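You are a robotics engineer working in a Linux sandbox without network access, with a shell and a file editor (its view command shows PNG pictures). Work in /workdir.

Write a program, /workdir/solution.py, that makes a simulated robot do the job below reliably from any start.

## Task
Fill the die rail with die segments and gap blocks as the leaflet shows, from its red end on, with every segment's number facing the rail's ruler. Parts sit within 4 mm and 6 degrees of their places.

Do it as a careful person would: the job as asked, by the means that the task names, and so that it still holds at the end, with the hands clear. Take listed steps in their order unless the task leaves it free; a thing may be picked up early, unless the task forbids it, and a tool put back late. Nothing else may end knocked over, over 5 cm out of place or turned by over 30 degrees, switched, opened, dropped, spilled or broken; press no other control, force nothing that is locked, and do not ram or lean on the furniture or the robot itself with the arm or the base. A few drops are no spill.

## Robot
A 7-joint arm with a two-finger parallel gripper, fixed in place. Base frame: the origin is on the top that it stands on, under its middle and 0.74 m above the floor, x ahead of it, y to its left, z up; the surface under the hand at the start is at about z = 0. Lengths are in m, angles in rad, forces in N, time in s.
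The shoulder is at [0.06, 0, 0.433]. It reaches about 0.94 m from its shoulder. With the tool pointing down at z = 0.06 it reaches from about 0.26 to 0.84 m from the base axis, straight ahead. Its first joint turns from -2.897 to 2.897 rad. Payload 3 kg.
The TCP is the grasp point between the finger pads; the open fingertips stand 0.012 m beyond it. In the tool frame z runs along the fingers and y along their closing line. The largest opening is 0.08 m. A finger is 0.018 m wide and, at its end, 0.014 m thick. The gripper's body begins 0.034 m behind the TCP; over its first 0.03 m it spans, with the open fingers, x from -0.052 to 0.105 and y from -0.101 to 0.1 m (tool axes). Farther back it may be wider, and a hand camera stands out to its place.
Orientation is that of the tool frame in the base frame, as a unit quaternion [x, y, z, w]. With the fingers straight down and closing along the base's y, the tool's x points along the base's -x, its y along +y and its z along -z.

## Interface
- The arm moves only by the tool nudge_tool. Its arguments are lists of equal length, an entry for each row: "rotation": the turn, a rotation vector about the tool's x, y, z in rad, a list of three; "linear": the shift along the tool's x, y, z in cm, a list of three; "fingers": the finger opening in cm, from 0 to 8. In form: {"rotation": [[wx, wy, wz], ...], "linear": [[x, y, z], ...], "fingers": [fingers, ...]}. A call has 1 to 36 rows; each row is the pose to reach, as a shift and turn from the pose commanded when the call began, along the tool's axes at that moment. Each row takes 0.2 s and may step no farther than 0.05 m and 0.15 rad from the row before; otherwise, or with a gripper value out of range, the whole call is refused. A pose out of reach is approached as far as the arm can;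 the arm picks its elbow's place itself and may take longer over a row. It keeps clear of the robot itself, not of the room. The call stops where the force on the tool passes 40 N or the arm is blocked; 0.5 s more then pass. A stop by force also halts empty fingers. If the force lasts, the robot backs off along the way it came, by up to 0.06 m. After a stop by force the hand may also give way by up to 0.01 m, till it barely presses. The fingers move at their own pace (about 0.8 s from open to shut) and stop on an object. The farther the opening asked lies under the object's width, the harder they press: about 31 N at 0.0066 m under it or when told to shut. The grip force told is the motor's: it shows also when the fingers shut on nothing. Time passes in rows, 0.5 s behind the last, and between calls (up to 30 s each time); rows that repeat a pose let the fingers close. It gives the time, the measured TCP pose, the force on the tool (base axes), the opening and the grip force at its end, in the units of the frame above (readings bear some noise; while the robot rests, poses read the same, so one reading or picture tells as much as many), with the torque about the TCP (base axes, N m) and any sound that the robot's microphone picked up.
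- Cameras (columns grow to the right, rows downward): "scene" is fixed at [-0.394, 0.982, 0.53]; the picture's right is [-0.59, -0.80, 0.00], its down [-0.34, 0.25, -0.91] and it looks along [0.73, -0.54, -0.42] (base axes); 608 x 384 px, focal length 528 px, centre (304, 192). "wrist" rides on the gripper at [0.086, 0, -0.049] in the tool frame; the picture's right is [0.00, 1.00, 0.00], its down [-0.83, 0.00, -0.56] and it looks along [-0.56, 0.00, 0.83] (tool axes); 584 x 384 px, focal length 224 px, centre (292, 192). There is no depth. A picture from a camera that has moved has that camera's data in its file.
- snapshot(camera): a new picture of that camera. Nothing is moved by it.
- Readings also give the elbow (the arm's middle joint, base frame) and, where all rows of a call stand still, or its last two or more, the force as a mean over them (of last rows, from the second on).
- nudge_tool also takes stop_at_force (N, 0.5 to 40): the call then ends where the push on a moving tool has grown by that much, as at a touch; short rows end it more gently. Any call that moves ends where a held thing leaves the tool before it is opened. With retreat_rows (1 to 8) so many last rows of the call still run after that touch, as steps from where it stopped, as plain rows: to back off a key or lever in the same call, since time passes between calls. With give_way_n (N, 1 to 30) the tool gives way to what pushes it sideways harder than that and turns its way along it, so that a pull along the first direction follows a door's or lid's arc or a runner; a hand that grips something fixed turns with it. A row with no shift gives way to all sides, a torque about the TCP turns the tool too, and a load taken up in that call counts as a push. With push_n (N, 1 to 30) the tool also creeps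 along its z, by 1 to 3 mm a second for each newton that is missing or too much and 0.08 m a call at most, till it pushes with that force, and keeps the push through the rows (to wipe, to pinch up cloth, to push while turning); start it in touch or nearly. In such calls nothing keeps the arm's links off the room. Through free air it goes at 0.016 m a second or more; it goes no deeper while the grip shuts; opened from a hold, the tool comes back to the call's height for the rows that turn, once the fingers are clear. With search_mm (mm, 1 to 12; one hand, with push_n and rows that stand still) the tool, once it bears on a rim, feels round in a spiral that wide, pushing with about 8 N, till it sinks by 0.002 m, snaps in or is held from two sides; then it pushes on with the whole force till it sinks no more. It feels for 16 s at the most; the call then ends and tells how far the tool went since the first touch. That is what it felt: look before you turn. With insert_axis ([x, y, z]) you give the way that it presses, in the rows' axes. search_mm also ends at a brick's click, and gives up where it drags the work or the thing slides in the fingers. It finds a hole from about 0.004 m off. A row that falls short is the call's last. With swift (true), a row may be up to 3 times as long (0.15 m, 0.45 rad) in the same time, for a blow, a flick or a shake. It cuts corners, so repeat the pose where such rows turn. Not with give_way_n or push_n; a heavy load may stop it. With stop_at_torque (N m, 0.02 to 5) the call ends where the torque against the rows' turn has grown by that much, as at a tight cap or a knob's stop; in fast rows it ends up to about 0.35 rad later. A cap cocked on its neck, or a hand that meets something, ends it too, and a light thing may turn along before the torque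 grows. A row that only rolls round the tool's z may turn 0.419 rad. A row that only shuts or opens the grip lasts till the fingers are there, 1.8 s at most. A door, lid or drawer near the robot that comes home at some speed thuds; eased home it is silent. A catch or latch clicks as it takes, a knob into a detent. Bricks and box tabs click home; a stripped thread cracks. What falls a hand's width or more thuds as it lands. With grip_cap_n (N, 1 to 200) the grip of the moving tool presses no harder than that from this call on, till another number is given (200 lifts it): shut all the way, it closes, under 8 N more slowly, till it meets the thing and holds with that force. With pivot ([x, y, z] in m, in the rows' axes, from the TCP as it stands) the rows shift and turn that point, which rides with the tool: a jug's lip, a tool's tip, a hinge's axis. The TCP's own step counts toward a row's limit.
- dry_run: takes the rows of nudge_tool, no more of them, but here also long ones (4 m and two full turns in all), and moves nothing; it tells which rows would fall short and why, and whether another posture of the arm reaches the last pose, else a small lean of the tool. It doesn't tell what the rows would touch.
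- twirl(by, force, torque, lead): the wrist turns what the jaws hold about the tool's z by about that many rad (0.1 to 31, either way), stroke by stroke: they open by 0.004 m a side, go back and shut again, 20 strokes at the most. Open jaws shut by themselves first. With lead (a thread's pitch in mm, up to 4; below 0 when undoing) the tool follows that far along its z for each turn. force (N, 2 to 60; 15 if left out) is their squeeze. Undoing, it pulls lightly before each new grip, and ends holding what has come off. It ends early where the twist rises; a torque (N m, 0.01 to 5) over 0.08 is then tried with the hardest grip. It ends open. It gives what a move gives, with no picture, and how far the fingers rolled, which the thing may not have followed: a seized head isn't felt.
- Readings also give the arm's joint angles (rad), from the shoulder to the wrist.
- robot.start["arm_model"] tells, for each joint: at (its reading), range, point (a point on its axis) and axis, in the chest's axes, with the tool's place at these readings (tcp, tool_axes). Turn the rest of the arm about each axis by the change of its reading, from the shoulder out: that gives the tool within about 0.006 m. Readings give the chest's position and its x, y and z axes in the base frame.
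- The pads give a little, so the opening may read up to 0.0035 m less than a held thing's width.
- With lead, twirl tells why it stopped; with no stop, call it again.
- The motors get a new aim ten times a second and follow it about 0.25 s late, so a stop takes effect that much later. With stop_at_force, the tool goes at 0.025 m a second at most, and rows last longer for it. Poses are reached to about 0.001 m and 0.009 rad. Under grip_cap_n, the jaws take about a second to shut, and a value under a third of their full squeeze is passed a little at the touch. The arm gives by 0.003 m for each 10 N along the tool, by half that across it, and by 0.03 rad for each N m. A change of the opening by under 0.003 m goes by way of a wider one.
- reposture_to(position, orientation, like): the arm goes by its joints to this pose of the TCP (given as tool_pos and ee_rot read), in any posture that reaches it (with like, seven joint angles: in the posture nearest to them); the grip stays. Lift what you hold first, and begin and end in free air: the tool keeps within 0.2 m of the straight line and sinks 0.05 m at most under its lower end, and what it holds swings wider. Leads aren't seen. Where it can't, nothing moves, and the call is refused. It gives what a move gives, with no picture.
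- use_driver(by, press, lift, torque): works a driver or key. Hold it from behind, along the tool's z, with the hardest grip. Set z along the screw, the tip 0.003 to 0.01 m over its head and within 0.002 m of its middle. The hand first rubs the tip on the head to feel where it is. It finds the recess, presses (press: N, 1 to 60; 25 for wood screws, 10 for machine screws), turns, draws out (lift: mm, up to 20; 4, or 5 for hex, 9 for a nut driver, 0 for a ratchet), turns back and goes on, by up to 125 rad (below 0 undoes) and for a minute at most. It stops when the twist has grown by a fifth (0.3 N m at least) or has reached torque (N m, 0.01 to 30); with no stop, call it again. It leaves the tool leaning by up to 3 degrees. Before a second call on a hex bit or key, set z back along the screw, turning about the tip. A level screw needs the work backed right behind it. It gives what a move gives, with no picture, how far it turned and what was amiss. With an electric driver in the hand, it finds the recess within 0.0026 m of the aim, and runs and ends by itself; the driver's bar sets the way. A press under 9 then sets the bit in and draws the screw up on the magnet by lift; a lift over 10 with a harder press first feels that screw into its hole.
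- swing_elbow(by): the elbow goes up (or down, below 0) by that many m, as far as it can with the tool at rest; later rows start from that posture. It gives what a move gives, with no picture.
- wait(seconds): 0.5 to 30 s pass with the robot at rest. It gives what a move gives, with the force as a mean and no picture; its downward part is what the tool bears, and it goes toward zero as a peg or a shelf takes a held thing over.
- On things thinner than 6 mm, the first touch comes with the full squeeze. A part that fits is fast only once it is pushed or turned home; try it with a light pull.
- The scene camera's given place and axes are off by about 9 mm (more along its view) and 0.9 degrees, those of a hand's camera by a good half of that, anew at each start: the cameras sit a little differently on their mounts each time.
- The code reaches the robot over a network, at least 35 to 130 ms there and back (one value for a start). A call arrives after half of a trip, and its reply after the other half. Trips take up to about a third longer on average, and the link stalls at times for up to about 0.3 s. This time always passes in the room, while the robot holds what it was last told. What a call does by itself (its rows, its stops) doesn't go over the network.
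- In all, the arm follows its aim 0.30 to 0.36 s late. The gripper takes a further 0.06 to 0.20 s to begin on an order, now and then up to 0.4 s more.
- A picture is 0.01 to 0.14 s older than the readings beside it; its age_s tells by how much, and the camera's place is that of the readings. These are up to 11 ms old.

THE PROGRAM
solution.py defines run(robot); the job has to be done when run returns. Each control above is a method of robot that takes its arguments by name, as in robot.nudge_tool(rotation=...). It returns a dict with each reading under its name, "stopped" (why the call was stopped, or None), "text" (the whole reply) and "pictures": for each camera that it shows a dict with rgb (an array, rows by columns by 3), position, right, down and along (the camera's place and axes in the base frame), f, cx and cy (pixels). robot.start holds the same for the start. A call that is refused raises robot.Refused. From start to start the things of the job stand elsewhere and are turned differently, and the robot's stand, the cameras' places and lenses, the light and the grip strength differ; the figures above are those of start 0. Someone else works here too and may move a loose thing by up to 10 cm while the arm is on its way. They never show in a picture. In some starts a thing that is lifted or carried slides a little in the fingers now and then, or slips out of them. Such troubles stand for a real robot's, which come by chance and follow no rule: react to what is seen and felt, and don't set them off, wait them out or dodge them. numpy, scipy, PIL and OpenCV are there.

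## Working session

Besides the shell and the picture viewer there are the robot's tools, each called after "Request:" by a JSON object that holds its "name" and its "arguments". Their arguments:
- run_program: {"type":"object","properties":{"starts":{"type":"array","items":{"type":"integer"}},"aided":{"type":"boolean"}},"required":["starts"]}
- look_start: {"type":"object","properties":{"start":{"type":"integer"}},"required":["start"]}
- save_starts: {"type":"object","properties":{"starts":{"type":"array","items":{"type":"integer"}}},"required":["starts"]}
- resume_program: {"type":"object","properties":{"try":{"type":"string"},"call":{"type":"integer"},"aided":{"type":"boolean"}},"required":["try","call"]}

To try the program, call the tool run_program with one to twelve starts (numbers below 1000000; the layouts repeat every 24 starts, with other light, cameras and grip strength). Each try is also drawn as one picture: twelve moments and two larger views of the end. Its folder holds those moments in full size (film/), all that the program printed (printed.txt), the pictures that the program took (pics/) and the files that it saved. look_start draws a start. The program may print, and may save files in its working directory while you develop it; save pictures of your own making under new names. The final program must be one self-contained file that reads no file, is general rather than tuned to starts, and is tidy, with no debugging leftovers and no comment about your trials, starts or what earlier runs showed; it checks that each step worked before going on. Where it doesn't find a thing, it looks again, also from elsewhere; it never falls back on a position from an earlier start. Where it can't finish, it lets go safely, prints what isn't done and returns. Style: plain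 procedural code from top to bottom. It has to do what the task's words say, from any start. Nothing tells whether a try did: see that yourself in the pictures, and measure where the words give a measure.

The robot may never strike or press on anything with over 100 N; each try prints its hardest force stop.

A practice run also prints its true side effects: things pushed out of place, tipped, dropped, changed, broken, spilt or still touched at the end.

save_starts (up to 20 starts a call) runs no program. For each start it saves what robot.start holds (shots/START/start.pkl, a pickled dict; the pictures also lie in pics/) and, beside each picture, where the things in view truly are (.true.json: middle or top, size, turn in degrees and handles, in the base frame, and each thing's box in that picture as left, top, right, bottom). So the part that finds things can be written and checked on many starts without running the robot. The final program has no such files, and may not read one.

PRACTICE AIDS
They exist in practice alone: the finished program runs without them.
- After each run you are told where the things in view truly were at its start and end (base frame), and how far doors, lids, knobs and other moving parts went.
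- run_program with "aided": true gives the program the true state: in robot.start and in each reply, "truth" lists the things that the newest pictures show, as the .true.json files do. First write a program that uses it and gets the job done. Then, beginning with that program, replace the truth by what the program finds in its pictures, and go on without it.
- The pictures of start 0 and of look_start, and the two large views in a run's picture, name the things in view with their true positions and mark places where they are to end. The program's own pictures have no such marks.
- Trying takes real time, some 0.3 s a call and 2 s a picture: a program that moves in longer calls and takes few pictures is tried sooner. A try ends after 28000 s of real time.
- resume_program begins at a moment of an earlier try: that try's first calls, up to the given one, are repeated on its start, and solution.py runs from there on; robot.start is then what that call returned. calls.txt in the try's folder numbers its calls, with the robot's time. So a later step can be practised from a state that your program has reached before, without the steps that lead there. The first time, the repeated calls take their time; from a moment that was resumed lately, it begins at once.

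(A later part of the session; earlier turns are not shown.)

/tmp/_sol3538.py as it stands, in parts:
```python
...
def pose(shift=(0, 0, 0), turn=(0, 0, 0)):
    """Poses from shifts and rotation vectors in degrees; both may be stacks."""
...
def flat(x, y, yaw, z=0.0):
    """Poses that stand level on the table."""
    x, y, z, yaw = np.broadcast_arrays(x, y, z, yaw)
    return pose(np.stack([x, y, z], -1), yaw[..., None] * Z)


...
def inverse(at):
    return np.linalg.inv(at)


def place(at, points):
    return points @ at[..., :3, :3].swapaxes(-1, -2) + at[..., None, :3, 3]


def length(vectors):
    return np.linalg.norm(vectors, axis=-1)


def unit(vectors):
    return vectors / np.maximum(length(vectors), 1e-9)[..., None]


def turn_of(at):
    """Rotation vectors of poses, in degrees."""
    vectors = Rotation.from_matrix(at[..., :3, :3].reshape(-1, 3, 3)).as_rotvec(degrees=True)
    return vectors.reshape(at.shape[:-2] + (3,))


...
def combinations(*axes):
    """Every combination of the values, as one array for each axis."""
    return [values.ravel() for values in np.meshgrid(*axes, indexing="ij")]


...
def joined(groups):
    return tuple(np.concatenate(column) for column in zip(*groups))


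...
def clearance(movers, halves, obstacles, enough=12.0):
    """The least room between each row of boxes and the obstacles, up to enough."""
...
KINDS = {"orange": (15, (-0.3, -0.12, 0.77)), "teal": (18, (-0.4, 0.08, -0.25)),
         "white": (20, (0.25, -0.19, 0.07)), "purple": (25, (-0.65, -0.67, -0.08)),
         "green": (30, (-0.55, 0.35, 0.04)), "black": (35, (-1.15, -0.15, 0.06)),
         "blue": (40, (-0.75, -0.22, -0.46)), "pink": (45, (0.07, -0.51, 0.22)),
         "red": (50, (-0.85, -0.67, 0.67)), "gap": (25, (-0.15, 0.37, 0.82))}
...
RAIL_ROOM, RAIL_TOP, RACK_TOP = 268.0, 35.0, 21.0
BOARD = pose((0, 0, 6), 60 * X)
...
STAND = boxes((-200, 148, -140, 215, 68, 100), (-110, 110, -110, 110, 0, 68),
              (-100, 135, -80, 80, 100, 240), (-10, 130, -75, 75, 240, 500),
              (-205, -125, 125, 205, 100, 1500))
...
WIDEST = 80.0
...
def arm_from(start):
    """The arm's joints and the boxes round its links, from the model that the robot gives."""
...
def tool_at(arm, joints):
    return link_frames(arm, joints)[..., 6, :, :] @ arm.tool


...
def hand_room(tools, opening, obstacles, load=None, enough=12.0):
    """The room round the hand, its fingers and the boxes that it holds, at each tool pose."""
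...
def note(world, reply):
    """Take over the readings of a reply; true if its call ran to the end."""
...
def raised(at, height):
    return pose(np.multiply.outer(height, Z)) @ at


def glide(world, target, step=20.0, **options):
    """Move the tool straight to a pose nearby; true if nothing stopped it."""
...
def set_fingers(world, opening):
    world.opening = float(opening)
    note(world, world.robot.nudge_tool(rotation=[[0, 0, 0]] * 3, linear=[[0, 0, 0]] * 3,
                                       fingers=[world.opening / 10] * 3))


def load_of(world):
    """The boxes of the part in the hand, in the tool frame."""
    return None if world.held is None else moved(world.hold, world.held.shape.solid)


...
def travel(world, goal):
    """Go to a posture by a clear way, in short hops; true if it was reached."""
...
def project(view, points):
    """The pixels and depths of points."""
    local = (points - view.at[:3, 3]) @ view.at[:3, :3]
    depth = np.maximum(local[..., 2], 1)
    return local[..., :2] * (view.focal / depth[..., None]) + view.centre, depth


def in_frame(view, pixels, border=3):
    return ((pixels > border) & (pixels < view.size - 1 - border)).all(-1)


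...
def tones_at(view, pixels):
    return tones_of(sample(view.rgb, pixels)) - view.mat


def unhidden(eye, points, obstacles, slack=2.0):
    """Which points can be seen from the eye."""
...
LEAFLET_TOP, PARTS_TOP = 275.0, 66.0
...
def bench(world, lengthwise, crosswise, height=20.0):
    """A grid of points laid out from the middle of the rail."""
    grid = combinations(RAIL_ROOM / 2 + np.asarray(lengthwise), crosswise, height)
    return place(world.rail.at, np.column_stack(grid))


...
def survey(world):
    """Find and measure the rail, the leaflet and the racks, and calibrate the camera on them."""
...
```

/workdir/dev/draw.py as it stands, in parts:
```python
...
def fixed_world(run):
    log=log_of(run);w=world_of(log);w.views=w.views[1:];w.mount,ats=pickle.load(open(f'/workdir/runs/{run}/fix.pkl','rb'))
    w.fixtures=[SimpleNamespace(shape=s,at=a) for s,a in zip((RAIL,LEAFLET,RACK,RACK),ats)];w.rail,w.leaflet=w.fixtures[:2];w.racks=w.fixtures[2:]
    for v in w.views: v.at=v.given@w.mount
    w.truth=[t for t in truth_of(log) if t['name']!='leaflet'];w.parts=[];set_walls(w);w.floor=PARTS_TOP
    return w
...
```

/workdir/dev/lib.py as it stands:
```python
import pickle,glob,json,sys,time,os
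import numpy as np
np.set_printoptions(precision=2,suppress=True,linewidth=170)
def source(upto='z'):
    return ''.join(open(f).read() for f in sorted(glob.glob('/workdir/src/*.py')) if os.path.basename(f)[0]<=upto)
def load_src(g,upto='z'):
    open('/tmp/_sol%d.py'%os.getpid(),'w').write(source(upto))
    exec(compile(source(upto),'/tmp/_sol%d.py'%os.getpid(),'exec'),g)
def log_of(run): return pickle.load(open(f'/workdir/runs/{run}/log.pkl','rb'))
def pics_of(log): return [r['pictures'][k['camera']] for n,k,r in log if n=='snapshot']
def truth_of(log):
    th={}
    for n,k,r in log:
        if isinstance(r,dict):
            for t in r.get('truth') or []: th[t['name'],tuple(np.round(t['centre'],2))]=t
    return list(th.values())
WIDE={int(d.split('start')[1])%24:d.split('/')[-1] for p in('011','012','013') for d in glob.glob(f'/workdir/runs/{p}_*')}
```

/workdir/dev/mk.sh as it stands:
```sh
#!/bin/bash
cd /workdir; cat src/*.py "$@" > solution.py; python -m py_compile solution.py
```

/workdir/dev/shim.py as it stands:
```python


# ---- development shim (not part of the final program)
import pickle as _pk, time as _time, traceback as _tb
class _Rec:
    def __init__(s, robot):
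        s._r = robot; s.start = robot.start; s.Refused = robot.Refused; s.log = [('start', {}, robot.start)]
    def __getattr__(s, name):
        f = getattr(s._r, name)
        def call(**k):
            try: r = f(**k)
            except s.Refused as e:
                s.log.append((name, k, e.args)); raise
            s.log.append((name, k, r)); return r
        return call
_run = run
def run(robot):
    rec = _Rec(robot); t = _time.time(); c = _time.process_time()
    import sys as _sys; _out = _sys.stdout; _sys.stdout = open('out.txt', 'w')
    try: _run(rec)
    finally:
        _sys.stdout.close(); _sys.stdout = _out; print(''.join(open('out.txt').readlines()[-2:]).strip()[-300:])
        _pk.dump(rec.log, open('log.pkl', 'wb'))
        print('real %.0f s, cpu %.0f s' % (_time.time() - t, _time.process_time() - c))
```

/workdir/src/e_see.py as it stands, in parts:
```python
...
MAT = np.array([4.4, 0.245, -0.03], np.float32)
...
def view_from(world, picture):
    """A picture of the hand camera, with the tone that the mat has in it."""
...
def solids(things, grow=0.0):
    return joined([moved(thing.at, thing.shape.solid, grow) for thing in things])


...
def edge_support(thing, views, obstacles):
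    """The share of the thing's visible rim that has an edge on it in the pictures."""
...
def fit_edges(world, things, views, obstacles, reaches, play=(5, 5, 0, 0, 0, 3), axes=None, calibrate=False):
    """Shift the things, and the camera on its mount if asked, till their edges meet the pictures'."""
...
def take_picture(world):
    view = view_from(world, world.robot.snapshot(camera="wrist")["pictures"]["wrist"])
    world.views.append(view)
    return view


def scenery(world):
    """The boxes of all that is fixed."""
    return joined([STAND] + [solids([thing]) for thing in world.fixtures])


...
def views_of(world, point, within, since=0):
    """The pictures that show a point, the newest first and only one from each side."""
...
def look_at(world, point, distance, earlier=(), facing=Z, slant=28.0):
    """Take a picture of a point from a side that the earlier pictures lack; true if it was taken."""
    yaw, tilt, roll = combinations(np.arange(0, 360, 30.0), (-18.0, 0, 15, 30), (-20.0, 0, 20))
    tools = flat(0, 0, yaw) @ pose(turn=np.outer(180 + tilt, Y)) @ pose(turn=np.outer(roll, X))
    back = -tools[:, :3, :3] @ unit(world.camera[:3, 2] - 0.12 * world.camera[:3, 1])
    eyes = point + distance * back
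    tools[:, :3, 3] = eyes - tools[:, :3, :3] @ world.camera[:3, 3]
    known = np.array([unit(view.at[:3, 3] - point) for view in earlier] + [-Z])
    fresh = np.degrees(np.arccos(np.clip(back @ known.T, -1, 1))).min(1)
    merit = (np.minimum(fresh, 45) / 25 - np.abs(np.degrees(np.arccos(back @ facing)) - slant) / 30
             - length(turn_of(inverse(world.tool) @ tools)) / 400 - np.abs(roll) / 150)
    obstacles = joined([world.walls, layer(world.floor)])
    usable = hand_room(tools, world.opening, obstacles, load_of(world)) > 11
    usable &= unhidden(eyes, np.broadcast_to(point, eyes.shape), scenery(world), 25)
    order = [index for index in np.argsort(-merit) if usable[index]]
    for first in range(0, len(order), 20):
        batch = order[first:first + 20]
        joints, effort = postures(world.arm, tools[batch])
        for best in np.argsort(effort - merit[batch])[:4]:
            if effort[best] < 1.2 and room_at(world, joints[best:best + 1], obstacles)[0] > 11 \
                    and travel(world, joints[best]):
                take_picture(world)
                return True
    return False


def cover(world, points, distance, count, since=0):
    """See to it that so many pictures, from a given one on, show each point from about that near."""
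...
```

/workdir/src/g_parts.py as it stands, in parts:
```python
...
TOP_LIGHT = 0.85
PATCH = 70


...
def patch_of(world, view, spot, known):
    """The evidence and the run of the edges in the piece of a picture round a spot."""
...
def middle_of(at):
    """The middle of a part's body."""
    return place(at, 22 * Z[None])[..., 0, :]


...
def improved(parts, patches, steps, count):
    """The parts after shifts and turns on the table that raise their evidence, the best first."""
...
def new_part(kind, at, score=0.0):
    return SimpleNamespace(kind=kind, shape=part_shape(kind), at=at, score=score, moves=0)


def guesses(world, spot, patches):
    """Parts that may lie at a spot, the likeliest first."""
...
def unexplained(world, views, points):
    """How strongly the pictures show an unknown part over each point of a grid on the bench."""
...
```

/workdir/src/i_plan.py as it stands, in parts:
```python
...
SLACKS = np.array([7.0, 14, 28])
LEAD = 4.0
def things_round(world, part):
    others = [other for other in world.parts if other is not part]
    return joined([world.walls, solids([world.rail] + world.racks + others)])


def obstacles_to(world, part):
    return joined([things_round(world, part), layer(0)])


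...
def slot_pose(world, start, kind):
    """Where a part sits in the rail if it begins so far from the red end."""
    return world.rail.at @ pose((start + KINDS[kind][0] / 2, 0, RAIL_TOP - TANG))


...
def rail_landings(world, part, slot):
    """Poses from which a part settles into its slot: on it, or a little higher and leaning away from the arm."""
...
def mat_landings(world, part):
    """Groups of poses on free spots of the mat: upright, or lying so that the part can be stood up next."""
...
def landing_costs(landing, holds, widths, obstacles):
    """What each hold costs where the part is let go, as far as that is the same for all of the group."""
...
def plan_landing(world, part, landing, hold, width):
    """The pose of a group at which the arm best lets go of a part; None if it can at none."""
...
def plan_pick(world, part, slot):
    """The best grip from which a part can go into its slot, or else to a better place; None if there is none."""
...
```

View /workdir/dev/a.png

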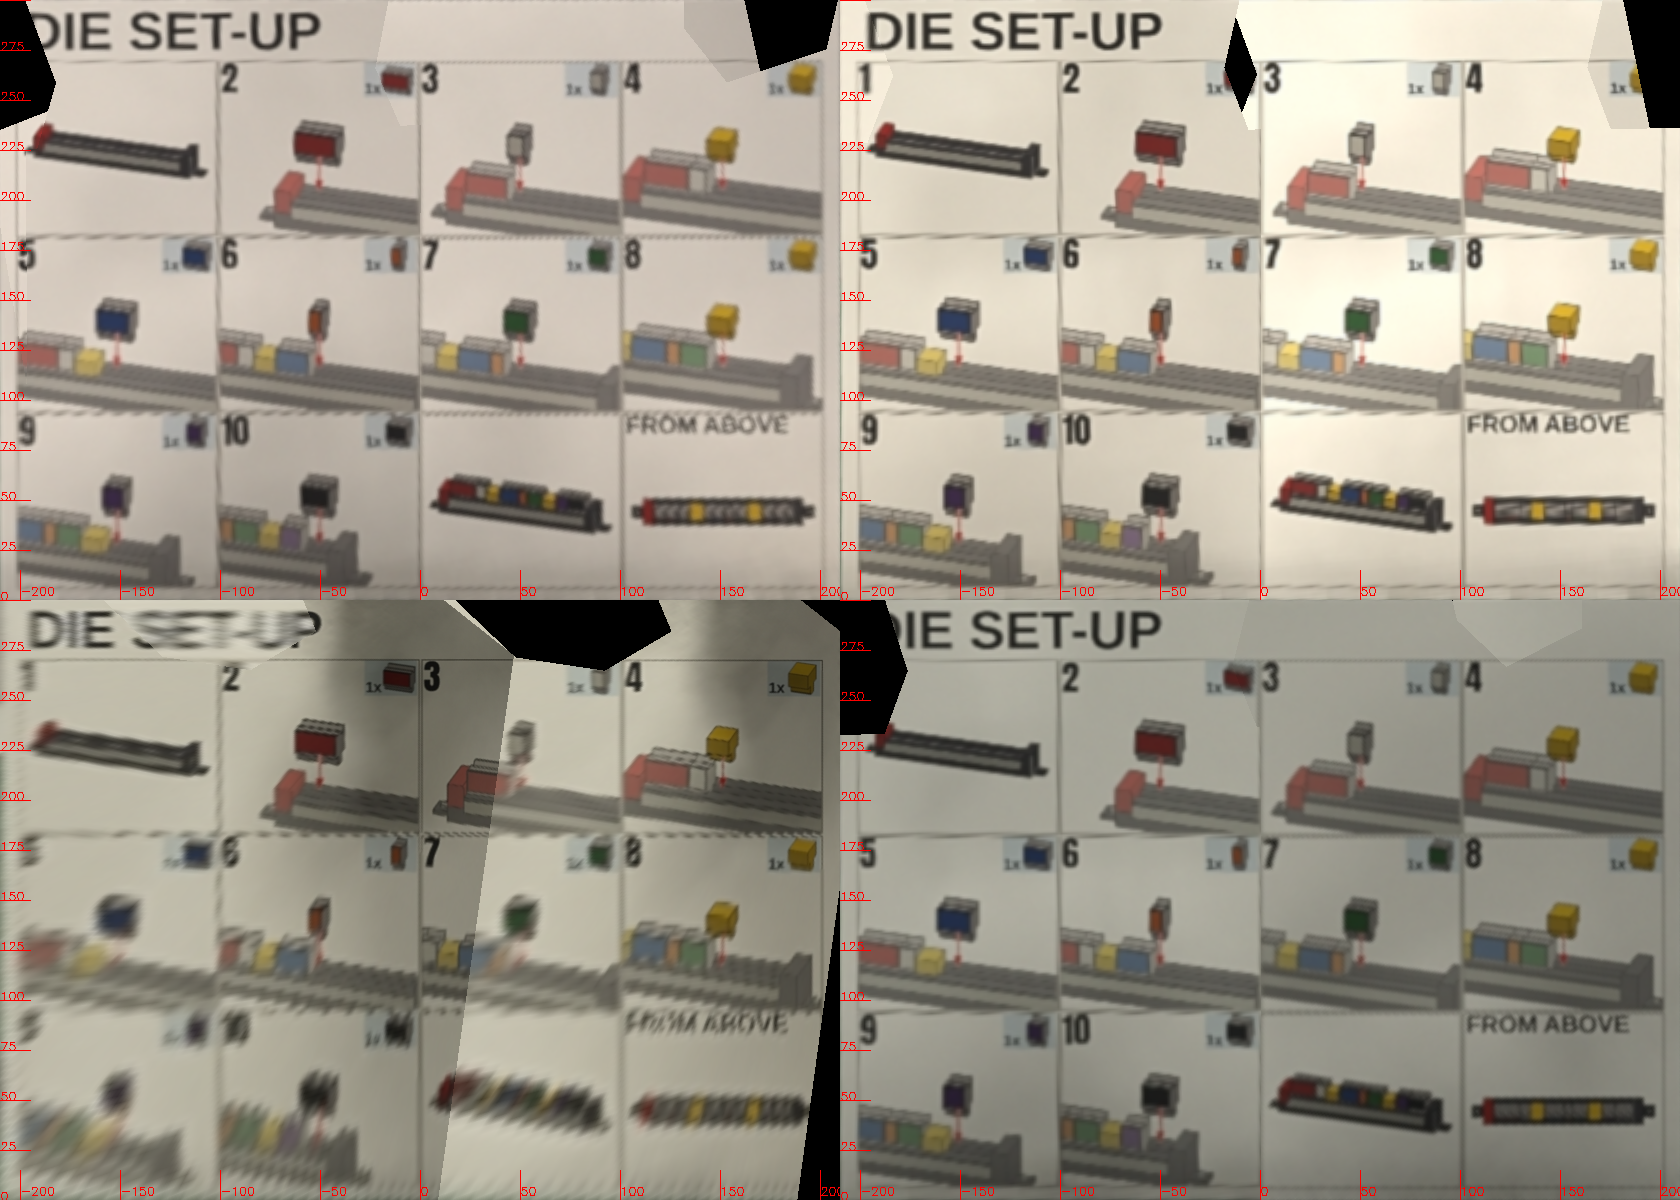

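```bash
cd /workdir; cat > dev/t_leaf2.py <<'E'
from lib import *
load_src(globals());exec(open('dev/draw.py').read())
R=[]
for d in sorted(glob.glob('runs/01[45]_*')):
    w=fixed_world(d[5:]);row=[]
    for step in range(1,10):
        c=np.array([-152.5+100.5*(step%4),227.5-88*(step//4),0]);B=w.leaflet.at@BOARD
        pts=place(B,c+np.column_stack(combinations((-1.5,0,1.5),(-2,0,2),0)));paper=place(B,c+np.column_stack(combinations((-24,-20,22,26),(8,12),0)))
        V=[v for v in w.views[-2:] if in_frame(v,project(v,paper)[0]).all() and unhidden(v.at[:3,3],paper,v.fingers).all()]
        q=[unit(v.at[:3,3]-pts[4])@B[:3,2]/project(v,pts[4])[1] for v in V];v=V[np.argmax(q)]
        row.append(np.median(tones_at(v,project(v,pts)[0][None])[0],0)-np.median(tones_at(v,project(v,paper)[0][None])[0],0))
    R.append(row)
R=np.array(R)
for i,k in enumerate('red white gap blue orange green gap purple black'.split()): print('%-7s'%k,np.median(R[:,i],0),R[:,i].min(0),R[:,i].max(0),np.array(KINDS[k][1])-[0,-.22,.07])
E
python dev/t_leaf2.py
```

```text
Traceback (most recent call last):
  File "/workdir/dev/t_leaf2.py", line 10, in <module>
    q=[unit(v.at[:3,3]-pts[4])@B[:3,2]/project(v,pts[4])[1] for v in V];v=V[np.argmax(q)]
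                                                                            ~~~~~~~~~^^^
ValueError: attempt to get argmax of an empty sequence
```

```bash
cd /workdir; sed -i 's/V=\[v for v in w.views\[-2:\]/V=[v for v in w.views/; s/        row.append(np.median/        Q.append(max(q)*1000);row.append(np.median/; s/row=\[\]$/row=[];Q=[]/; s/    R.append(row)/    R.append(row);print(d[-2:],np.array(Q).round(1))/' dev/t_leaf2.py; python dev/t_leaf2.py
```

```text
48 [3.7 3.2 4.6 2.7 3.  3.5 4.7 6.7 4.2]
50 [5.2 3.1 6.  4.5 3.6 2.5 4.  3.8 3.1]
49 [4.2 4.1 4.1 3.7 4.4 3.8 3.8 6.4 3.6]
51 [4.  3.9 3.9 4.  3.7 3.6 3.7 3.  3.4]
52 [4.1 4.1 3.5 3.6 3.9 3.9 3.4 3.9 3.4]
53 [4.3 4.3 4.  3.4 3.9 3.9 3.9 6.4 3.3]
54 [4.  3.7 4.1 3.7 3.7 3.5 3.9 3.  3.2]
55 [4.1 3.8 4.2 3.6 3.8 3.6 4.  3.1 4.8]Traceback (most recent call last):
  File "/workdir/dev/t_leaf2.py", line 10, in <module>
    q=[unit(v.at[:3,3]-pts[4])@B[:3,2]/project(v,pts[4])[1] for v in V];v=V[np.argmax(q)]
                                                                            ~~~~~~~~~^^^
    return _wrapfunc(a, 'argmax', axis=axis, out=out, **kwds)
    return _wrapit(obj, method, *args, **kwds)
    result = getattr(arr, method)(*args, **kwds)
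ValueError: attempt to get argmax of an empty sequence
```

```bash
cd /workdir; sed -i 's/^    w=fixed_world(d\[5:\]);row/    if d[-2:]=="56": continue\n    w=fixed_world(d[5:]);row/' dev/t_leaf2.py; python dev/t_leaf2.py | tail -14
```

```text
57 [4.2 4.7 4.4 3.9 3.8 3.4 3.2 3.4 3.2]
59 [3.9 4.  3.9 3.8 3.8 3.9 3.7 3.3 3.3]
65 [4.1 4.  4.1 3.6 3.8 3.7 3.8 3.1 3.2]
69 [4.2 4.  3.3 3.6 3.9 3.7 3.8 3.  6.2]
82 [4.3 4.3 4.3 3.9 4.  4.  3.9 6.7 3.3]
red     [-1.27 -0.44  0.42] [-1.29 -0.46  0.41] [-1.25 -0.42  0.43] [-0.85 -0.45  0.6 ]
white   [-0.41  0.01  0.02] [-0.44  0.    0.01] [-0.38  0.01  0.02] [0.25 0.03 0.  ]
gap     [-0.73  0.39  0.57] [-0.77  0.38  0.56] [-0.7   0.42  0.6 ] [-0.15  0.59  0.75]
blue    [-1.24 -0.11 -0.36] [-1.26 -0.12 -0.38] [-1.2  -0.09 -0.35] [-0.75  0.   -0.53]
orange  [-0.95 -0.09  0.42] [-1.   -0.1   0.38] [-0.92 -0.08  0.5 ] [-0.3  0.1  0.7]
green   [-1.21  0.42 -0.04] [-1.28  0.37 -0.05] [-1.17  0.46 -0.02] [-0.55  0.57 -0.03]
gap     [-0.72  0.4   0.58] [-0.8   0.37  0.56] [-0.68  0.43  0.61] [-0.15  0.59  0.75]
purple  [-1.26 -0.38 -0.13] [-1.33 -0.4  -0.14] [-1.22 -0.36 -0.12] [-0.65 -0.45 -0.15]
black   [-1.55 -0.01 -0.03] [-1.73 -0.03 -0.04] [-1.49  0.   -0.02] [-1.15  0.07 -0.01]
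```

```bash
cd /workdir; cat >> src/g_parts.py <<'E'


def rivals(one, other):
    """Whether two guesses differ in kind or in which way round the part lies."""
    turns = flat(0, 0, np.array([0.0, 180] if one.kind == "gap" else [0.0]))
    return one.kind != other.kind or length(turn_of(inverse(one.at) @ other.at @ turns)).min() > 35


def others_than(world, part):
    return [other for other in world.parts if other is not part]


def nearest_views(world, spot, since, count):
    return sorted(views_of(world, spot, 450, since), key=lambda view: length(view.at[:3, 3] - spot))[:count]


def measure(world, part, views):
    """Fit a part's place on the table to the edges in the pictures."""
    obstacles = joined([scenery(world), solids(others_than(world, part) + [part], -0.6)])
    fit_edges(world, [part], views, obstacles, (2.5, 2, 2, 1.5, 1.5), (1, 1, 0, 0, 0, 2))


def identify(world, spot, since):
    """Look at a spot from more and more sides till it is plain what lies there; None if nothing does."""
    views, part = views_of(world, spot, 1.35 * CLOSE, since)[:4], None
    for _ in range(5):
        if len(views) >= 2:
            part, *rest = guesses(world, spot, [patch_of(world, view, spot, world.parts) for view in views])
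            print('  guess', len(views), part.kind, round(part.score, 1), [(o.kind, round(o.score, 1)) for o in rest if rivals(part, o)][:1], place(inverse(world.rail.at), middle_of(part.at)[None])[0].round(), round(part.at[2, 2], 1))  # DEV
            if part.score < FAINT:
                return None
            if all(other.score < 0.88 * part.score for other in rest if rivals(part, other)) or len(views) >= 5:
                break
            spot = middle_of(part.at)
        if not any(look_at(world, spot, CLOSE * factor, views) for factor in (1, 1.3, 1.7, 2.3)):
            break
        views.append(world.views[-1])
    if part:
        part.views = views
        measure(world, part, views)
    return part


def find_parts(world, since, lengthwise, crosswise, least):
    """Identify all that the pictures from a given one on show on a stretch of the bench, and that isn't known."""
    grid = bench(world, lengthwise, crosswise, 0)
    plate = STAND[0][:1], STAND[1][:1] * (1, 1, 10)
    open_ground = clearance(pose(grid)[:, None], np.zeros(3), joined([plate, solids([world.leaflet])])) > 0
    strength, stale = np.zeros((len(grid), 3), np.float32), open_ground
    while True:
        strength[stale] = unexplained(world, world.views[since:], grid[stale])
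        smooth = cv2.blur(strength.reshape(len(lengthwise), len(crosswise), 3), (3, 3)).max(-1).ravel() * open_ground
        if smooth.max() < least:
            return
        spot = grid[smooth.argmax()]
        peak = (length(grid - spot) < 20) & (smooth > 0.9 * smooth.max())
        print('spot', round(smooth.max(), 1), place(inverse(world.rail.at), spot[None])[0].round())  # DEV
        part = identify(world, grid[peak].mean(0) + 25 * Z, since)
        if part:
            world.parts.append(part)
        open_ground = open_ground & (length(grid - spot) > (10 if part else 35))
        stale = open_ground & (length(grid - spot) < 130)


def find_parts_near(world, since, point, least):
    lengthwise, crosswise = place(inverse(world.rail.at), point[None])[0, :2] - (RAIL_ROOM / 2, 0)
    find_parts(world, since, BENCH_LENGTH[np.abs(BENCH_LENGTH - lengthwise) < 120],
               BENCH_WIDTH[np.abs(BENCH_WIDTH - crosswise) < 120], least)


def take_stock(world, since):
    """Forget the loose parts and find them anew."""
    world.parts = []
    cover(world, bench(world, np.linspace(-440, 440, 5), (-120, 60, 240)), 330, 2, since)
    find_parts(world, since, BENCH_LENGTH, BENCH_WIDTH, 0.95)


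def confirm(world, part, view):
    """Whether a new picture shows a part where it is thought to be; if so, it is measured again."""
    spot = middle_of(part.at)
    patches = [patch_of(world, view, spot, others_than(world, part))]
    same = improved([part], patches, (1.5, 1, 0.7, 0.5), 700)[0]
    best = guesses(world, spot, patches)[0]
    print('  confirm', part.kind, round(same.score, 1), best.kind, round(best.score, 1), 'shift', length(middle_of(same.at) - spot).round(1))  # DEV
    if same.score < max(FAINT, 0.85 * best.score) or length(middle_of(same.at) - spot) > 3:
        return False
    part.views = part.views + [view]
    measure(world, part, part.views)
    return True


def look_again(world, part, since):
    """Forget a part, and see what there is round the place where it was."""
    spot = middle_of(part.at) * (1, 1, 0) + 25 * Z
    world.parts = others_than(world, part)
    cover(world, spot[None], 1.3 * CLOSE, 2, since)
    find_parts_near(world, since, spot, 0.95)


def read_leaflet(world):
    """The kinds of part that the leaflet's steps show, in their order."""
    board, order = world.leaflet.at @ BOARD, []
    inks = (np.array([tone for _, tone in KINDS.values()]) - (0.55, -0.22, 0.07)) * (1, 0.75, 0.75)
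    spots = np.concatenate([np.column_stack(combinations((-1.5, 0, 1.5), (-2, 0, 2), 0)),
                            np.column_stack(combinations((-24, -20, 22, 26), (8, 12), 0))])
    for row, column in (divmod(panel, 4) for panel in range(1, 12)):
        if RAIL_ROOM - sum(KINDS[kind][0] for kind in order) < 15:
            break
        points = place(board, spots + (-152.5 + 100.5 * column, 227.5 - 88 * row, 0))
        for distance in (230, 270, 320, None):
            sharpness = [unit(view.at[:3, 3] - points[4]) @ board[:3, 2] / project(view, points[4])[1]
                         * (in_frame(view, project(view, points)[0]) & unhidden(view.at[:3, 3], points, view.fingers)).all()
                         for view in world.views]
            if max(sharpness) > 1 / 350 or not distance:
                break
            look_at(world, points[4], distance, facing=board[:3, 2], slant=0)
        view = world.views[np.argmax(sharpness)]
        tones = tones_at(view, project(view, points)[0][None])[0]
        misses = length((np.median(tones[:9], 0) - np.median(tones[9:], 0) - inks) * (0.4, 1, 1))
        print('  ink', list(KINDS)[misses.argmin()], np.sort(misses)[:2].round(2))  # DEV
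        if misses.min() > 0.25:
            raise RuntimeError(f"step {len(order) + 2} of the leaflet can't be read")
        order.append(list(KINDS)[misses.argmin()])
    return order
E
python - <<'E'
s=open('/workdir/src/g_parts.py').read()
s=s.replace("PATCH = 70\n","PATCH, CLOSE, FAINT = 70, 170.0, 1.6\nBENCH_LENGTH, BENCH_WIDTH = np.arange(-546, 547, 6.0), np.arange(-252, 403, 6.0)\n")
s=s.replace("score=score, moves=0)","score=score, moves=0, views=[])")
open('/workdir/src/g_parts.py','w').write(s)
s=open('/workdir/src/e_see.py').read()
s=s.replace("    usable = hand_room(tools, world.opening, obstacles, load_of(world)) > 11\n","    usable = (fresh > 12) & (hand_room(tools, world.opening, obstacles, load_of(world)) > 11)\n")
open('/workdir/src/e_see.py','w').write(s)
s=open('/workdir/src/i_plan.py').read()
s=s.replace('''    others = [other for other in world.parts if other is not part]
    return joined([world.walls, solids([world.rail] + world.racks + others)])''','''    return joined([world.walls, solids([world.rail] + world.racks + others_than(world, part))])''')
open('/workdir/src/i_plan.py','w').write(s)
E
cat > src/j_work.py <<'E'


# ---------------------------------------------------------------- handling

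def still_holding(world):
    return world.gap > world.width - 6


def pick(world, part, plan):
    """Grip a part and lift it; true if it is in the hand, else the parts there are looked at again."""
    set_fingers(world, plan.opening)
    if not travel(world, plan.above):
        return False
    above, since, known = world.tool, len(world.views), len(world.parts)
    if not confirm(world, part, take_picture(world)):
        look_again(world, part, since)
        return False
    find_parts_near(world, since, middle_of(part.at), 2.2)
    if len(world.parts) > known or len(world.views) > since + 1:
        return False
    tool = part.at @ plan.grip
    world.width = plan.width
    glide(world, pose(above[:3, 3] - tool[:3, 3]) @ tool)
    if glide(world, tool, 5, stop_at_force=8):
        if length(world.tool[:3, 3] - tool[:3, 3]) > 0.7:
            glide(world, tool, 5, stop_at_force=8)
        print('  at grip', (inverse(tool) @ world.tool)[:3, 3].round(1), turn_of(inverse(tool) @ world.tool).round(1), world.force)  # DEV
        world.hold = plan.hold @ inverse(plan.grip @ plan.hold) @ inverse(world.tool) @ tool @ plan.grip @ plan.hold if False else inverse(world.tool) @ tool @ plan.hold
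        set_fingers(world, 0)
        print('  gripped', round(world.gap, 1), plan.width, world.force)  # DEV
        if still_holding(world) and world.gap < plan.width + 2.5:
            world.held = part
            glide(world, above, 10)
            print('  lifted', round(world.gap, 1), world.force)  # DEV
            if still_holding(world):
                return True
    let_go(world, plan.opening, above)
    look_again(world, part, len(world.views))
    return False


def let_go(world, opening, above):
    world.held = None
    set_fingers(world, opening)
    glide(world, above, 10)


def check_hold(world):
    """Measure how the part sits in the fingers."""
    part, view = world.held, take_picture(world)
    part.at = world.tool @ world.hold
    fit_edges(world, [part], [view], solids([part], -0.6), (8, 6, 5, 4, 3, 2, 2, 1.5), (3, 0, 3, 0, 3, 0), world.tool)
    change = inverse(world.tool) @ part.at @ inverse(world.hold)
    print('  in hand', change[:3, 3].round(1), turn_of(change).round(1), round(edge_support(part, [view], solids([part], -0.6)), 2))  # DEV
    world.hold = inverse(world.tool) @ part.at


def short_of(world, at):
    """How far the part in the hand is above a pose."""
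    return (world.tool @ world.hold)[2, 3] - at[2, 3]


def lower_into_rail(world, landing, spare):
    """Lower the part in the hand into the groove and slide it toward the red end; true if it went in."""
    along, across = landing.slot[:3, 0], landing.slot[:3, 1]
    lead, offsets, above = min(LEAD, spare / 2), [0, 1.2, -1.2, 2.4, -2.4], world.tool
    for _ in range(5):
        at = pose(lead * along + offsets[0] * across + 0.6 * Z) @ landing.at
        tool = at @ inverse(world.hold)
        start = pose((above[:3, 3] - tool_at(world.arm, landing.above)[:3, 3]) * 0 + tool_at(world.arm, landing.above)[:3, 3] - (landing.at @ inverse(world.hold))[:3, 3]) @ tool
        glide(world, start)
        glide(world, start)
        glide(world, tool, 3, stop_at_force=5)
        short = short_of(world, at)
        print('  lowered', round(lead, 1), offsets[0], (inverse(at) @ world.tool @ world.hold)[:3, 3].round(1), world.force)  # DEV
        if not still_holding(world):
            return False
        if short < 2.5:
            touched = not glide(world, pose(-(lead + 2.5) * along) @ tool, 0.6, stop_at_force=4)
            print('  slid', touched, (inverse(landing.at) @ world.tool @ world.hold)[:3, 3].round(1), world.force)  # DEV
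            return True
        if short + landing.drop > 28.5:
            lead += 0.8
        elif short + landing.drop > 15:
            lead -= 0.8
        else:
            offsets.pop(0)
    glide(world, above)
    return False


def lower_onto_mat(world, landing):
    """Set the part in the hand down; true if it came down all the way."""
    tool = landing.at @ inverse(world.hold)
    glide(world, raised(tool, 8), 5, stop_at_force=6)
    glide(world, raised(tool, -1.0), 1.2, stop_at_force=3)
    print('  set down', (inverse(landing.at) @ world.tool @ world.hold)[:3, 3].round(1), world.force)  # DEV
    return short_of(world, landing.at) < 4


def best_landing(world, part, slot):
    """Where the part in the hand is best let go, as it sits in the fingers now; None if nowhere."""
    obstacles, best = obstacles_to(world, part), None
    for group in ([] if slot is None else rail_landings(world, part, slot)) + mat_landings(world, part):
        cost = landing_costs(group, world.hold[None], np.array([world.width]), obstacles)[0]
        if cost < (best.cost if best else np.inf):
            landing = plan_landing(world, part, group, world.hold, world.width)
            if landing and (best is None or landing.cost + cost < best.cost):
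                best = SimpleNamespace(**{**vars(landing), "cost": landing.cost + cost})
    return best


def put(world, part, landing, slot, spare):
    """Take the part in the hand to its slot or to a free spot, let it go there and see how it lies."""
    for _ in range(4):
        if not travel(world, landing.above) and not still_holding(world):
            break
        check_hold(world)
        landing = best_landing(world, part, slot) or landing
        above = tool_at(world.arm, landing.above)
        if length(above[:3, 3] - world.tool[:3, 3]) > 25 or length(turn_of(inverse(above) @ world.tool)) > 15:
            continue
        glide(world, above)
        if lower_onto_mat(world, landing) if landing.slot is None else lower_into_rail(world, landing, spare):
            part.at = landing.at if landing.slot is None else settled(landing)
            part.views, part.moves = [], part.moves + 1
            let_go(world, min(world.width + SLACKS[0], WIDEST), above)
            since = len(world.views)
            if not confirm(world, part, take_picture(world)):
                look_again(world, part, since)
            return
        if not still_holding(world):
            break
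    part.at = world.tool @ world.hold
    let_go(world, WIDEST, raised(world.tool, 20))
    look_again(world, part, len(world.views))


def settled(landing):
    """The pose that a part takes in its slot."""
    return landing.slot @ flat(0, 0, 0.0 if landing.at[:3, 0] @ landing.slot[:3, 0] > 0 else 180.0)


def sits_in(part, kind, slot):
    """Whether a part is of the kind and sits in the slot, with its number to the ruler."""
    offset = (inverse(slot) @ part.at)[:3, 3]
    turns = flat(0, 0, np.array([0.0, 180] if kind == "gap" else [0.0]))
    return (part.kind == kind and (np.abs(offset) < (3.2, 2.5, 2.5)).all()
            and length(turn_of(inverse(slot) @ part.at @ turns)).min() < 6)


def fill_rail(world, order):
    starts = np.cumsum([0] + [KINDS[kind][0] for kind in order])
    slots = [slot_pose(world, start, kind) for start, kind in zip(starts, order)]
    for _ in range(45):
        seated = [next((part for part in world.parts if sits_in(part, kind, slot)), None) for kind, slot in zip(order, slots)]
        if None not in seated:
            return
        index = seated.index(None)
        loose = [part for part in world.parts if part.kind == order[index] and all(part is not other for other in seated)]
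        if not loose:
            take_stock(world, len(world.views))
            continue
        plans = [(plan_pick(world, part, slots[index]), part) for part in loose]
        plans = [entry for entry in plans if entry[0]]
        if not plans:
            raise RuntimeError(f"the {order[index]} part can't be gripped")
        plan, part = min(plans, key=lambda entry: entry[0].cost - 2 * entry[1].moves)
        print(index, part.kind, 'XYZ'[np.abs(plan.hold[1, :3]).argmax()], 'tilt %.0f' % np.degrees(np.arccos(-(part.at @ plan.grip)[2, 2])), plan.grip[:3, 3].round(), 'op', plan.opening, 'rail' if plan.landing.slot is not None else 'mat', plan.landing.drop, 'cost %.1f' % plan.cost, 'call', len(world.robot.log))  # DEV
        if pick(world, part, plan):
            put(world, part, plan.landing, slots[index], RAIL_ROOM - starts[index + 1])
    raise RuntimeError("too many tries")


def run(robot):
    world = SimpleNamespace(robot=robot, arm=arm_from(robot.start), held=None, opening=WIDEST, mount=np.eye(4),
                            views=[], mat=MAT, walls=STAND, floor=LEAFLET_TOP, fixtures=[], parts=[])
    note(world, robot.start)
    world.camera = inverse(world.tool) @ view_from(world, robot.start["pictures"]["wrist"]).given
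    survey(world)
    print('survey', len(world.views), world.mount[:3, 3].round(1), turn_of(world.mount).round(2))  # DEV
    order = read_leaflet(world)
    take_stock(world, 0)
    print('stock', len(world.views), [part.kind for part in world.parts])  # DEV
    fill_rail(world, order)
    print('done', len(world.views))  # DEV
E
python - <<'E'
s=open('/workdir/src/j_work.py').read()
s=s.replace("plan.hold @ inverse(plan.grip @ plan.hold) @ inverse(world.tool) @ tool @ plan.grip @ plan.hold if False else ","")
s=s.replace("start = pose((above[:3, 3] - tool_at(world.arm, landing.above)[:3, 3]) * 0 + tool_at(world.arm, landing.above)[:3, 3] - (landing.at @ inverse(world.hold))[:3, 3]) @ tool","start = pose(at[:3, 3] - landing.at[:3, 3]) @ tool_at(world.arm, landing.above)")
s=s.replace("    glide(world, pose(above[:3, 3] - tool[:3, 3]) @ tool)\n","")
open('/workdir/src/j_work.py','w').write(s)
s=open('/workdir/dev/shim.py').read()
s=s.replace("    try: _run(rec)\n","    try: _run(rec)\n    except Exception: print(_tb.format_exc())\n")
open('/workdir/dev/shim.py','w').write(s)
E
dev/mk.sh dev/shim.py; (top -b -d 20 -n 40 > /tmp/top.txt &) ; echo ok
```

```text
ok
```

Request:
{"name": "run_program", "arguments": {"starts": [75,90], "aided": true}}

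```text
start 75: the program ran to its end; ended at 4582 s after 2378 calls; force stops 0; side effects: none; picture: runs/016_start75/film.png
truly, at the start (base frame, m): red die segment middle [0.753, 0.155, 0.021], turned 44.0 degrees; white die segment middle [0.478, -0.018, 0.021], turned -158.0 degrees; gap block middle [0.627, 0.377, 0.015], turned 81.0 degrees; blue die segment middle [0.538, 0.148, 0.021], turned -60.0 degrees; orange die segment middle [0.5, 0.337, 0.021], turned 107.0 degrees; green die segment middle [0.442, 0.028, 0.021], turned 45.0 degrees; gap block middle [0.327, -0.288, 0.015], turned 84.0 degrees; purple die segment middle [0.465, -0.098, 0.021], turned 143.0 degrees; black die segment middle [0.311, -0.384, 0.021], turned 128.0 degrees
truly, at the end (base frame, m): red die segment middle [0.477, 0.172, 0.043], turned -135.0 degrees; white die segment middle [0.452, 0.148, 0.043], turned -135.0 degrees; gap block middle [0.627, 0.377, 0.015], turned 81.0 degrees; blue die segment middle [0.538, 0.148, 0.021], turned -60.0 degrees; orange die segment middle [0.5, 0.337, 0.021], turned 107.0 degrees; green die segment middle [0.442, 0.028, 0.021], turned 45.0 degrees; gap block middle [0.327, -0.288, 0.015], turned 84.0 degrees; purple die segment middle [0.465, -0.098, 0.021], turned 143.0 degrees; black die segment middle [0.311, -0.384, 0.021], turned 128.0 degrees; pink die segment middle [0.651, 0.184, 0.03], turned -135.0 degrees
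RuntimeError: too many tries
real 3993 s, cpu 868 s

start 90: the program ran to its end; ended at 853 s after 366 calls; force stops 0; side effects: none; picture: runs/016_start90/film.png
truly, at the start (base frame, m): red die segment middle [0.374, -0.34, 0.021], turned -112.0 degrees; white die segment middle [0.043, -0.368, 0.021], turned -144.0 degrees; gap block middle [0.491, -0.34, 0.015], turned -59.0 degrees; blue die segment middle [0.404, -0.25, 0.021], turned -2.0 degrees; orange die segment middle [0.69, -0.356, 0.021], turned -84.0 degrees; green die segment middle [0.317, -0.342, 0.021], turned -8.0 degrees; gap block middle [0.211, -0.222, 0.015], turned -93.0 degrees; purple die segment middle [0.223, -0.348, 0.021], turned -118.0 degrees; black die segment middle [0.141, -0.377, 0.021], turned -114.0 degrees; leaflet middle [0.401, -0.518, 0.133], turned -172.0 degrees; pink die segment middle [0.64, -0.28, 0.03], turned -180.0 degrees
truly, at the end (base frame, m): red die segment middle [0.506, -0.165, 0.043], turned 180.0 degrees; white die segment middle [0.043, -0.368, 0.021], turned -144.0 degrees; gap block middle [0.491, -0.34, 0.015], turned -59.0 degrees; blue die segment middle [0.404, -0.25, 0.021], turned -2.0 degrees; orange die segment middle [0.69, -0.356, 0.021], turned -84.0 degrees; green die segment middle [0.317, -0.342, 0.021], turned -8.0 degrees; gap block middle [0.211, -0.222, 0.015], turned -93.0 degrees; purple die segment middle [0.223, -0.348, 0.021], turned -118.0 degrees; black die segment middle [0.141, -0.377, 0.021], turned -114.0 degrees; pink die segment middle [0.64, -0.28, 0.03], turned -180.0 degrees; leaflet middle [0.401, -0.518, 0.133], turned -172.0 degrees
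RuntimeError: too many tries
real 791 s, cpu 223 s
```

```bash
cd /workdir; head -120 runs/016_start90/out.txt | cut -c1-150; grep -c . runs/016_start75/out.txt; grep -E "python|Cpu" /tmp/top.txt | sed -n 10,22p
```

```text
found 0.91
found 1.0
found 0.97
found 0.9
survey 9 [-0.5  0.9  2.4] [-0.05  0.18  0.34]
  ink red [0.12 0.5 ]
  ink white [0.05 0.25]
  ink gap [0.05 0.33]
  ink blue [0.11 0.35]
  ink orange [0.22 0.31]
  ink green [0.06 0.29]
  ink gap [0.06 0.32]
  ink purple [0.04 0.42]
  ink black [0.1  0.36]
spot 2.9 [128.  84.   0.]
  guess 3 blue 9.0 [('black', np.float64(7.3))] [130.  86.  22.] 1.0
spot 2.9 [ 50. 180.   0.]
  guess 2 gap 6.7 [('gap', np.float64(5.1))] [ 44. 175.  22.] 1.0
spot 2.9 [314.  54.   0.]
  guess 2 gap 6.2 [('gap', np.float64(5.2))] [322.  57.  22.] 1.0
spot 2.8 [212. 174.   0.]
  guess 2 green 6.8 [('purple', np.float64(5.2))] [217. 178.  22.] 1.0
spot 2.9 [308. 180.   0.]
  guess 2 purple 6.3 [('purple', np.float64(5.1))] [311. 182.  22.] 1.0
spot 2.8 [386. 210.   0.]
  guess 2 black 8.5 [('black', np.float64(7.2))] [394. 212.  22.] 1.0
spot 2.8 [152. 174.   0.]
  guess 2 red 12.4 [('pink', np.float64(9.1))] [161. 175.  22.] 1.0
spot 2.8 [494. 198.   0.]
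  guess 2 white 5.7 [('white', np.float64(5.0))] [492. 202.  22.] 1.0
  guess 3 white 5.7 [('white', np.float64(4.9))] [492. 202.  22.] 1.0
spot 2.6 [-154.  192.    0.]
  guess 2 orange 4.3 [('teal', np.float64(3.3))] [-156.  192.   22.] 1.0
spot 2.2 [-106.  102.    0.]
  guess 2 pink 9.0 [('red', np.float64(6.6))] [-105.  115.   31.] 1.0
spot 1.7 [566. 102.   0.]
  guess 2 teal 2.5 [('white', np.float64(2.2))] [565. 115.  31.] 1.0
  guess 3 teal 2.5 [('white', np.float64(2.0))] [564. 114.  31.] 1.0
spot 1.1 [ 38. 180.   0.]
  guess 4 orange -0.1 [('gap', np.float64(-0.1))] [ 44. 174.   8.] 0.0
spot 1.0 [602. -18.   0.]
  guess 2 teal -0.4 [('orange', np.float64(-0.4))] [600. -43.  22.] 1.0
spot 1.0 [140.  84.   0.]
  guess 3 green 0.1 [('purple', np.float64(0.1))] [126.  84.  16.] 0.0
spot 1.0 [314.  66.   0.]
  guess 4 white 0.0 [('teal', np.float64(-0.0))] [324.  61.   9.] 0.0
spot 1.0 [320. 180.   0.]
  guess 4 orange 0.0 [('orange', np.float64(-0.0))] [306. 182.  16.] 0.0
stock 29 ['blue', 'gap', 'gap', 'green', 'purple', 'black', 'red', 'white', 'orange', 'pink', 'teal']
0 red Y tilt 0 [ 0.  0. 35.] op 39.0 rail 0 cost 0.8 call 76
  confirm red 9.9 red 9.8 shift 0.5
  at grip [ 0.1  0.1 -0.5] [ 0.2 -0.   0.3] [0.3 0.3 0.7]
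  gripped 32.0 32.0 [-0.06  0.01  0.08]
  lifted 32.0 [-0.4 -0.5 -3.8]
  in hand [-0.2 -0.  -2.4] [ 0.  -2.9  0. ] 0.6
  lowered 4.0 0 [ 0.2 -0.1  1.6] [-0.3  0.3 -0.2]
  slid True [ 2.4 -0.1  2.3] [-0.2  0.  -1.9]
  confirm red 1.0 black 1.2 shift 3.7
spot 1.0 [ 14. -24.   0.]
  guess 2 red 2.9 [('pink', np.float64(2.1))] [29.  0. 45.] 1.0
0 red Y tilt 0 [ 0.  0. 29.] op 46.0 rail 0 cost 0.3 call 95
  confirm red 0.7 purple 0.9 shift 0.0
spot 1.0 [ 26. -24.   0.]
  guess 2 red 2.8 [('pink', np.float64(2.1))] [28.  1. 45.] 1.0
0 red Y tilt 0 [ 0. -0. 29.] op 46.0 rail 0 cost 0.3 call 100
  confirm red 0.7 purple 1.0 shift 0.0
spot 1.0 [ 26. -24.   0.]
  guess 2 red 2.7 [('pink', np.float64(1.9))] [28.  1. 45.] 1.0
0 red Y tilt 0 [-0.  0. 29.] op 46.0 rail 0 cost 0.3 call 105
  confirm red 0.9 black 1.0 shift 0.5
spot 1.1 [ 26. -24.   0.]
  guess 2 red 2.8 [('pink', np.float64(2.2))] [29.  0. 45.] 1.0
0 red Y tilt 0 [ 0.  0. 29.] op 46.0 rail 0 cost 0.3 call 110
  confirm red 0.9 black 1.0 shift 0.7
spot 1.1 [ 14. -24.   0.]
  guess 2 red 2.7 [('pink', np.float64(2.0))] [28. -0. 45.] 1.0
0 red Y tilt 0 [ 0.  0. 29.] op 46.0 rail 0 cost 0.3 call 115
  confirm red 0.8 black 1.0 shift 0.0
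spot 1.0 [ 26. -24.   0.]
  guess 2 red 2.9 [('pink', np.float64(2.2))] [29.  1. 45.] 1.0
0 red Y tilt 0 [ 0.  0. 29.] op 46.0 rail 0 cost 0.3 call 120
  confirm red 0.7 green 1.1 shift 0.0
spot 1.0 [ 26. -24.   0.]
  guess 2 red 2.6 [('pink', np.float64(1.9))] [29.  1. 45.] 1.0
0 red Y tilt 0 [ 0.  0. 29.] op 46.0 rail 0 cost 0.3 call 125
  confirm red 0.8 black 1.0 shift 0.2
spot 1.1 [ 26. -24.   0.]
  guess 2 red 2.8 [('pink', np.float64(1.8))] [29.  0. 45.] 1.0
0 red Y tilt 0 [ 0.  0. 29.] op 46.0 rail 0 cost 0.3 call 130
  confirm red 0.7 green 0.9 shift 0.0
spot 1.0 [ 26. -24.   0.]
  guess 2 red 2.7 [('pink', np.float64(2.1))] [28.  1. 45.] 1.0
0 red Y tilt 0 [ 0.  0. 29.] op 46.0 rail 0 cost 0.3 call 135
  confirm red 1.0 black 1.1 shift 0.5
spot 1.0 [ 26. -24.   0.]
  guess 2 red 2.8 [('pink', np.float64(1.9))] [29. -0. 45.] 1.0
0 red Y tilt 0 [ 0.  0. 29.] op 46.0 rail 0 cost 0.3 call 140
  confirm red 0.8 green 0.9 shift 0.0
spot 1.0 [ 26. -24.   0.]
  guess 2 red 2.9 [('pink', np.float64(2.3))] [28.  1. 45.] 1.0
0 red Y tilt 0 [ 0.  0. 29.] op 46.0 rail 0 cost 0.3 call 145
  confirm red 1.1 green 1.2 shift 0.8
spot 1.0 [ 26. -24.   0.]
  guess 2 red 3.0 [('pink', np.float64(2.1))] [29.  0. 45.] 1.0
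0 red Y tilt 0 [-0.  0. 29.] op 46.0 rail 0 cost 0.3 call 150
  confirm red 0.6 green 0.9 shift 0.5
spot 1.0 [ 26. -24.   0.]
  guess 2 red 2.6 [('pink', np.float64(2.0))] [29.  0. 45.] 1.0
0 red Y tilt 0 [ 0.  0. 29.] op 46.0 rail 0 cost 0.3 call 155
  confirm red 0.9 black 1.0 shift 0.2
spot 1.0 [ 26. -24.   0.]
  guess 2 red 3.0 [('pink', np.float64(2.1))] [29. -0. 45.] 1.0
0 red Y tilt 0 [ 0.  0. 29.] op 46.0 rail 0 cost 0.3 call 160
  confirm red 0.7 purple 0.8 shift 0.5
spot 1.0 [ 26. -24.   0.]
  guess 2 red 2.9 [('pink', np.float64(2.3))] [29.  1. 45.] 1.0
0 red Y tilt 0 [ 0.  0. 29.] op 46.0 rail 0 cost 0.3 call 165
  confirm red 0.8 green 1.0 shift 0.0
spot 1.0 [ 26. -24.   0.]
  guess 2 red 2.6 [('pink', np.float64(2.1))] [29.  0. 45.] 1.0
972
  440 root      20   0   37440  20068   5540 S   0.9   0.5   0:54.33 python3.13
 3640 agent     20   0   18948  15228   8744 S   0.7   0.4   0:00.15 python3.13
 3647 agent     20   0   18952  15260   8776 S   0.6   0.4   0:00.13 python3.13
%Cpu(s): 10.1 us,  0.7 sy,  0.0 ni, 88.4 id,  0.0 wa,  0.0 hi,  0.1 si,  0.7 st 
 3646 agent     20   0  468768 146240  62668 S   9.4   3.6   0:03.51 python3.13
 3650 agent     20   0  466668 144132  62688 S   9.3   3.5   0:03.51 python3.13
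  440 root      20   0   37440  20068   5540 S   0.9   0.5   0:54.52 python3.13
 3640 agent     20   0   18948  15256   8744 S   0.7   0.4   0:00.29 python3.13
 3647 agent     20   0   18952  15264   8776 S   0.6   0.4   0:00.25 python3.13
%Cpu(s): 29.2 us,  0.7 sy,  0.0 ni, 69.6 id,  0.0 wa,  0.0 hi,  0.0 si,  0.4 st 
 3646 agent     20   0  485548 163340  62800 S  30.7   4.0   0:09.65 python3.13
 3650 agent     20   0  482260 160036  62752 S  26.7   3.9   0:08.85 python3.13
  440 root      20   0   37440  20068   5540 S   0.9   0.5   0:54.71 python3.13
```

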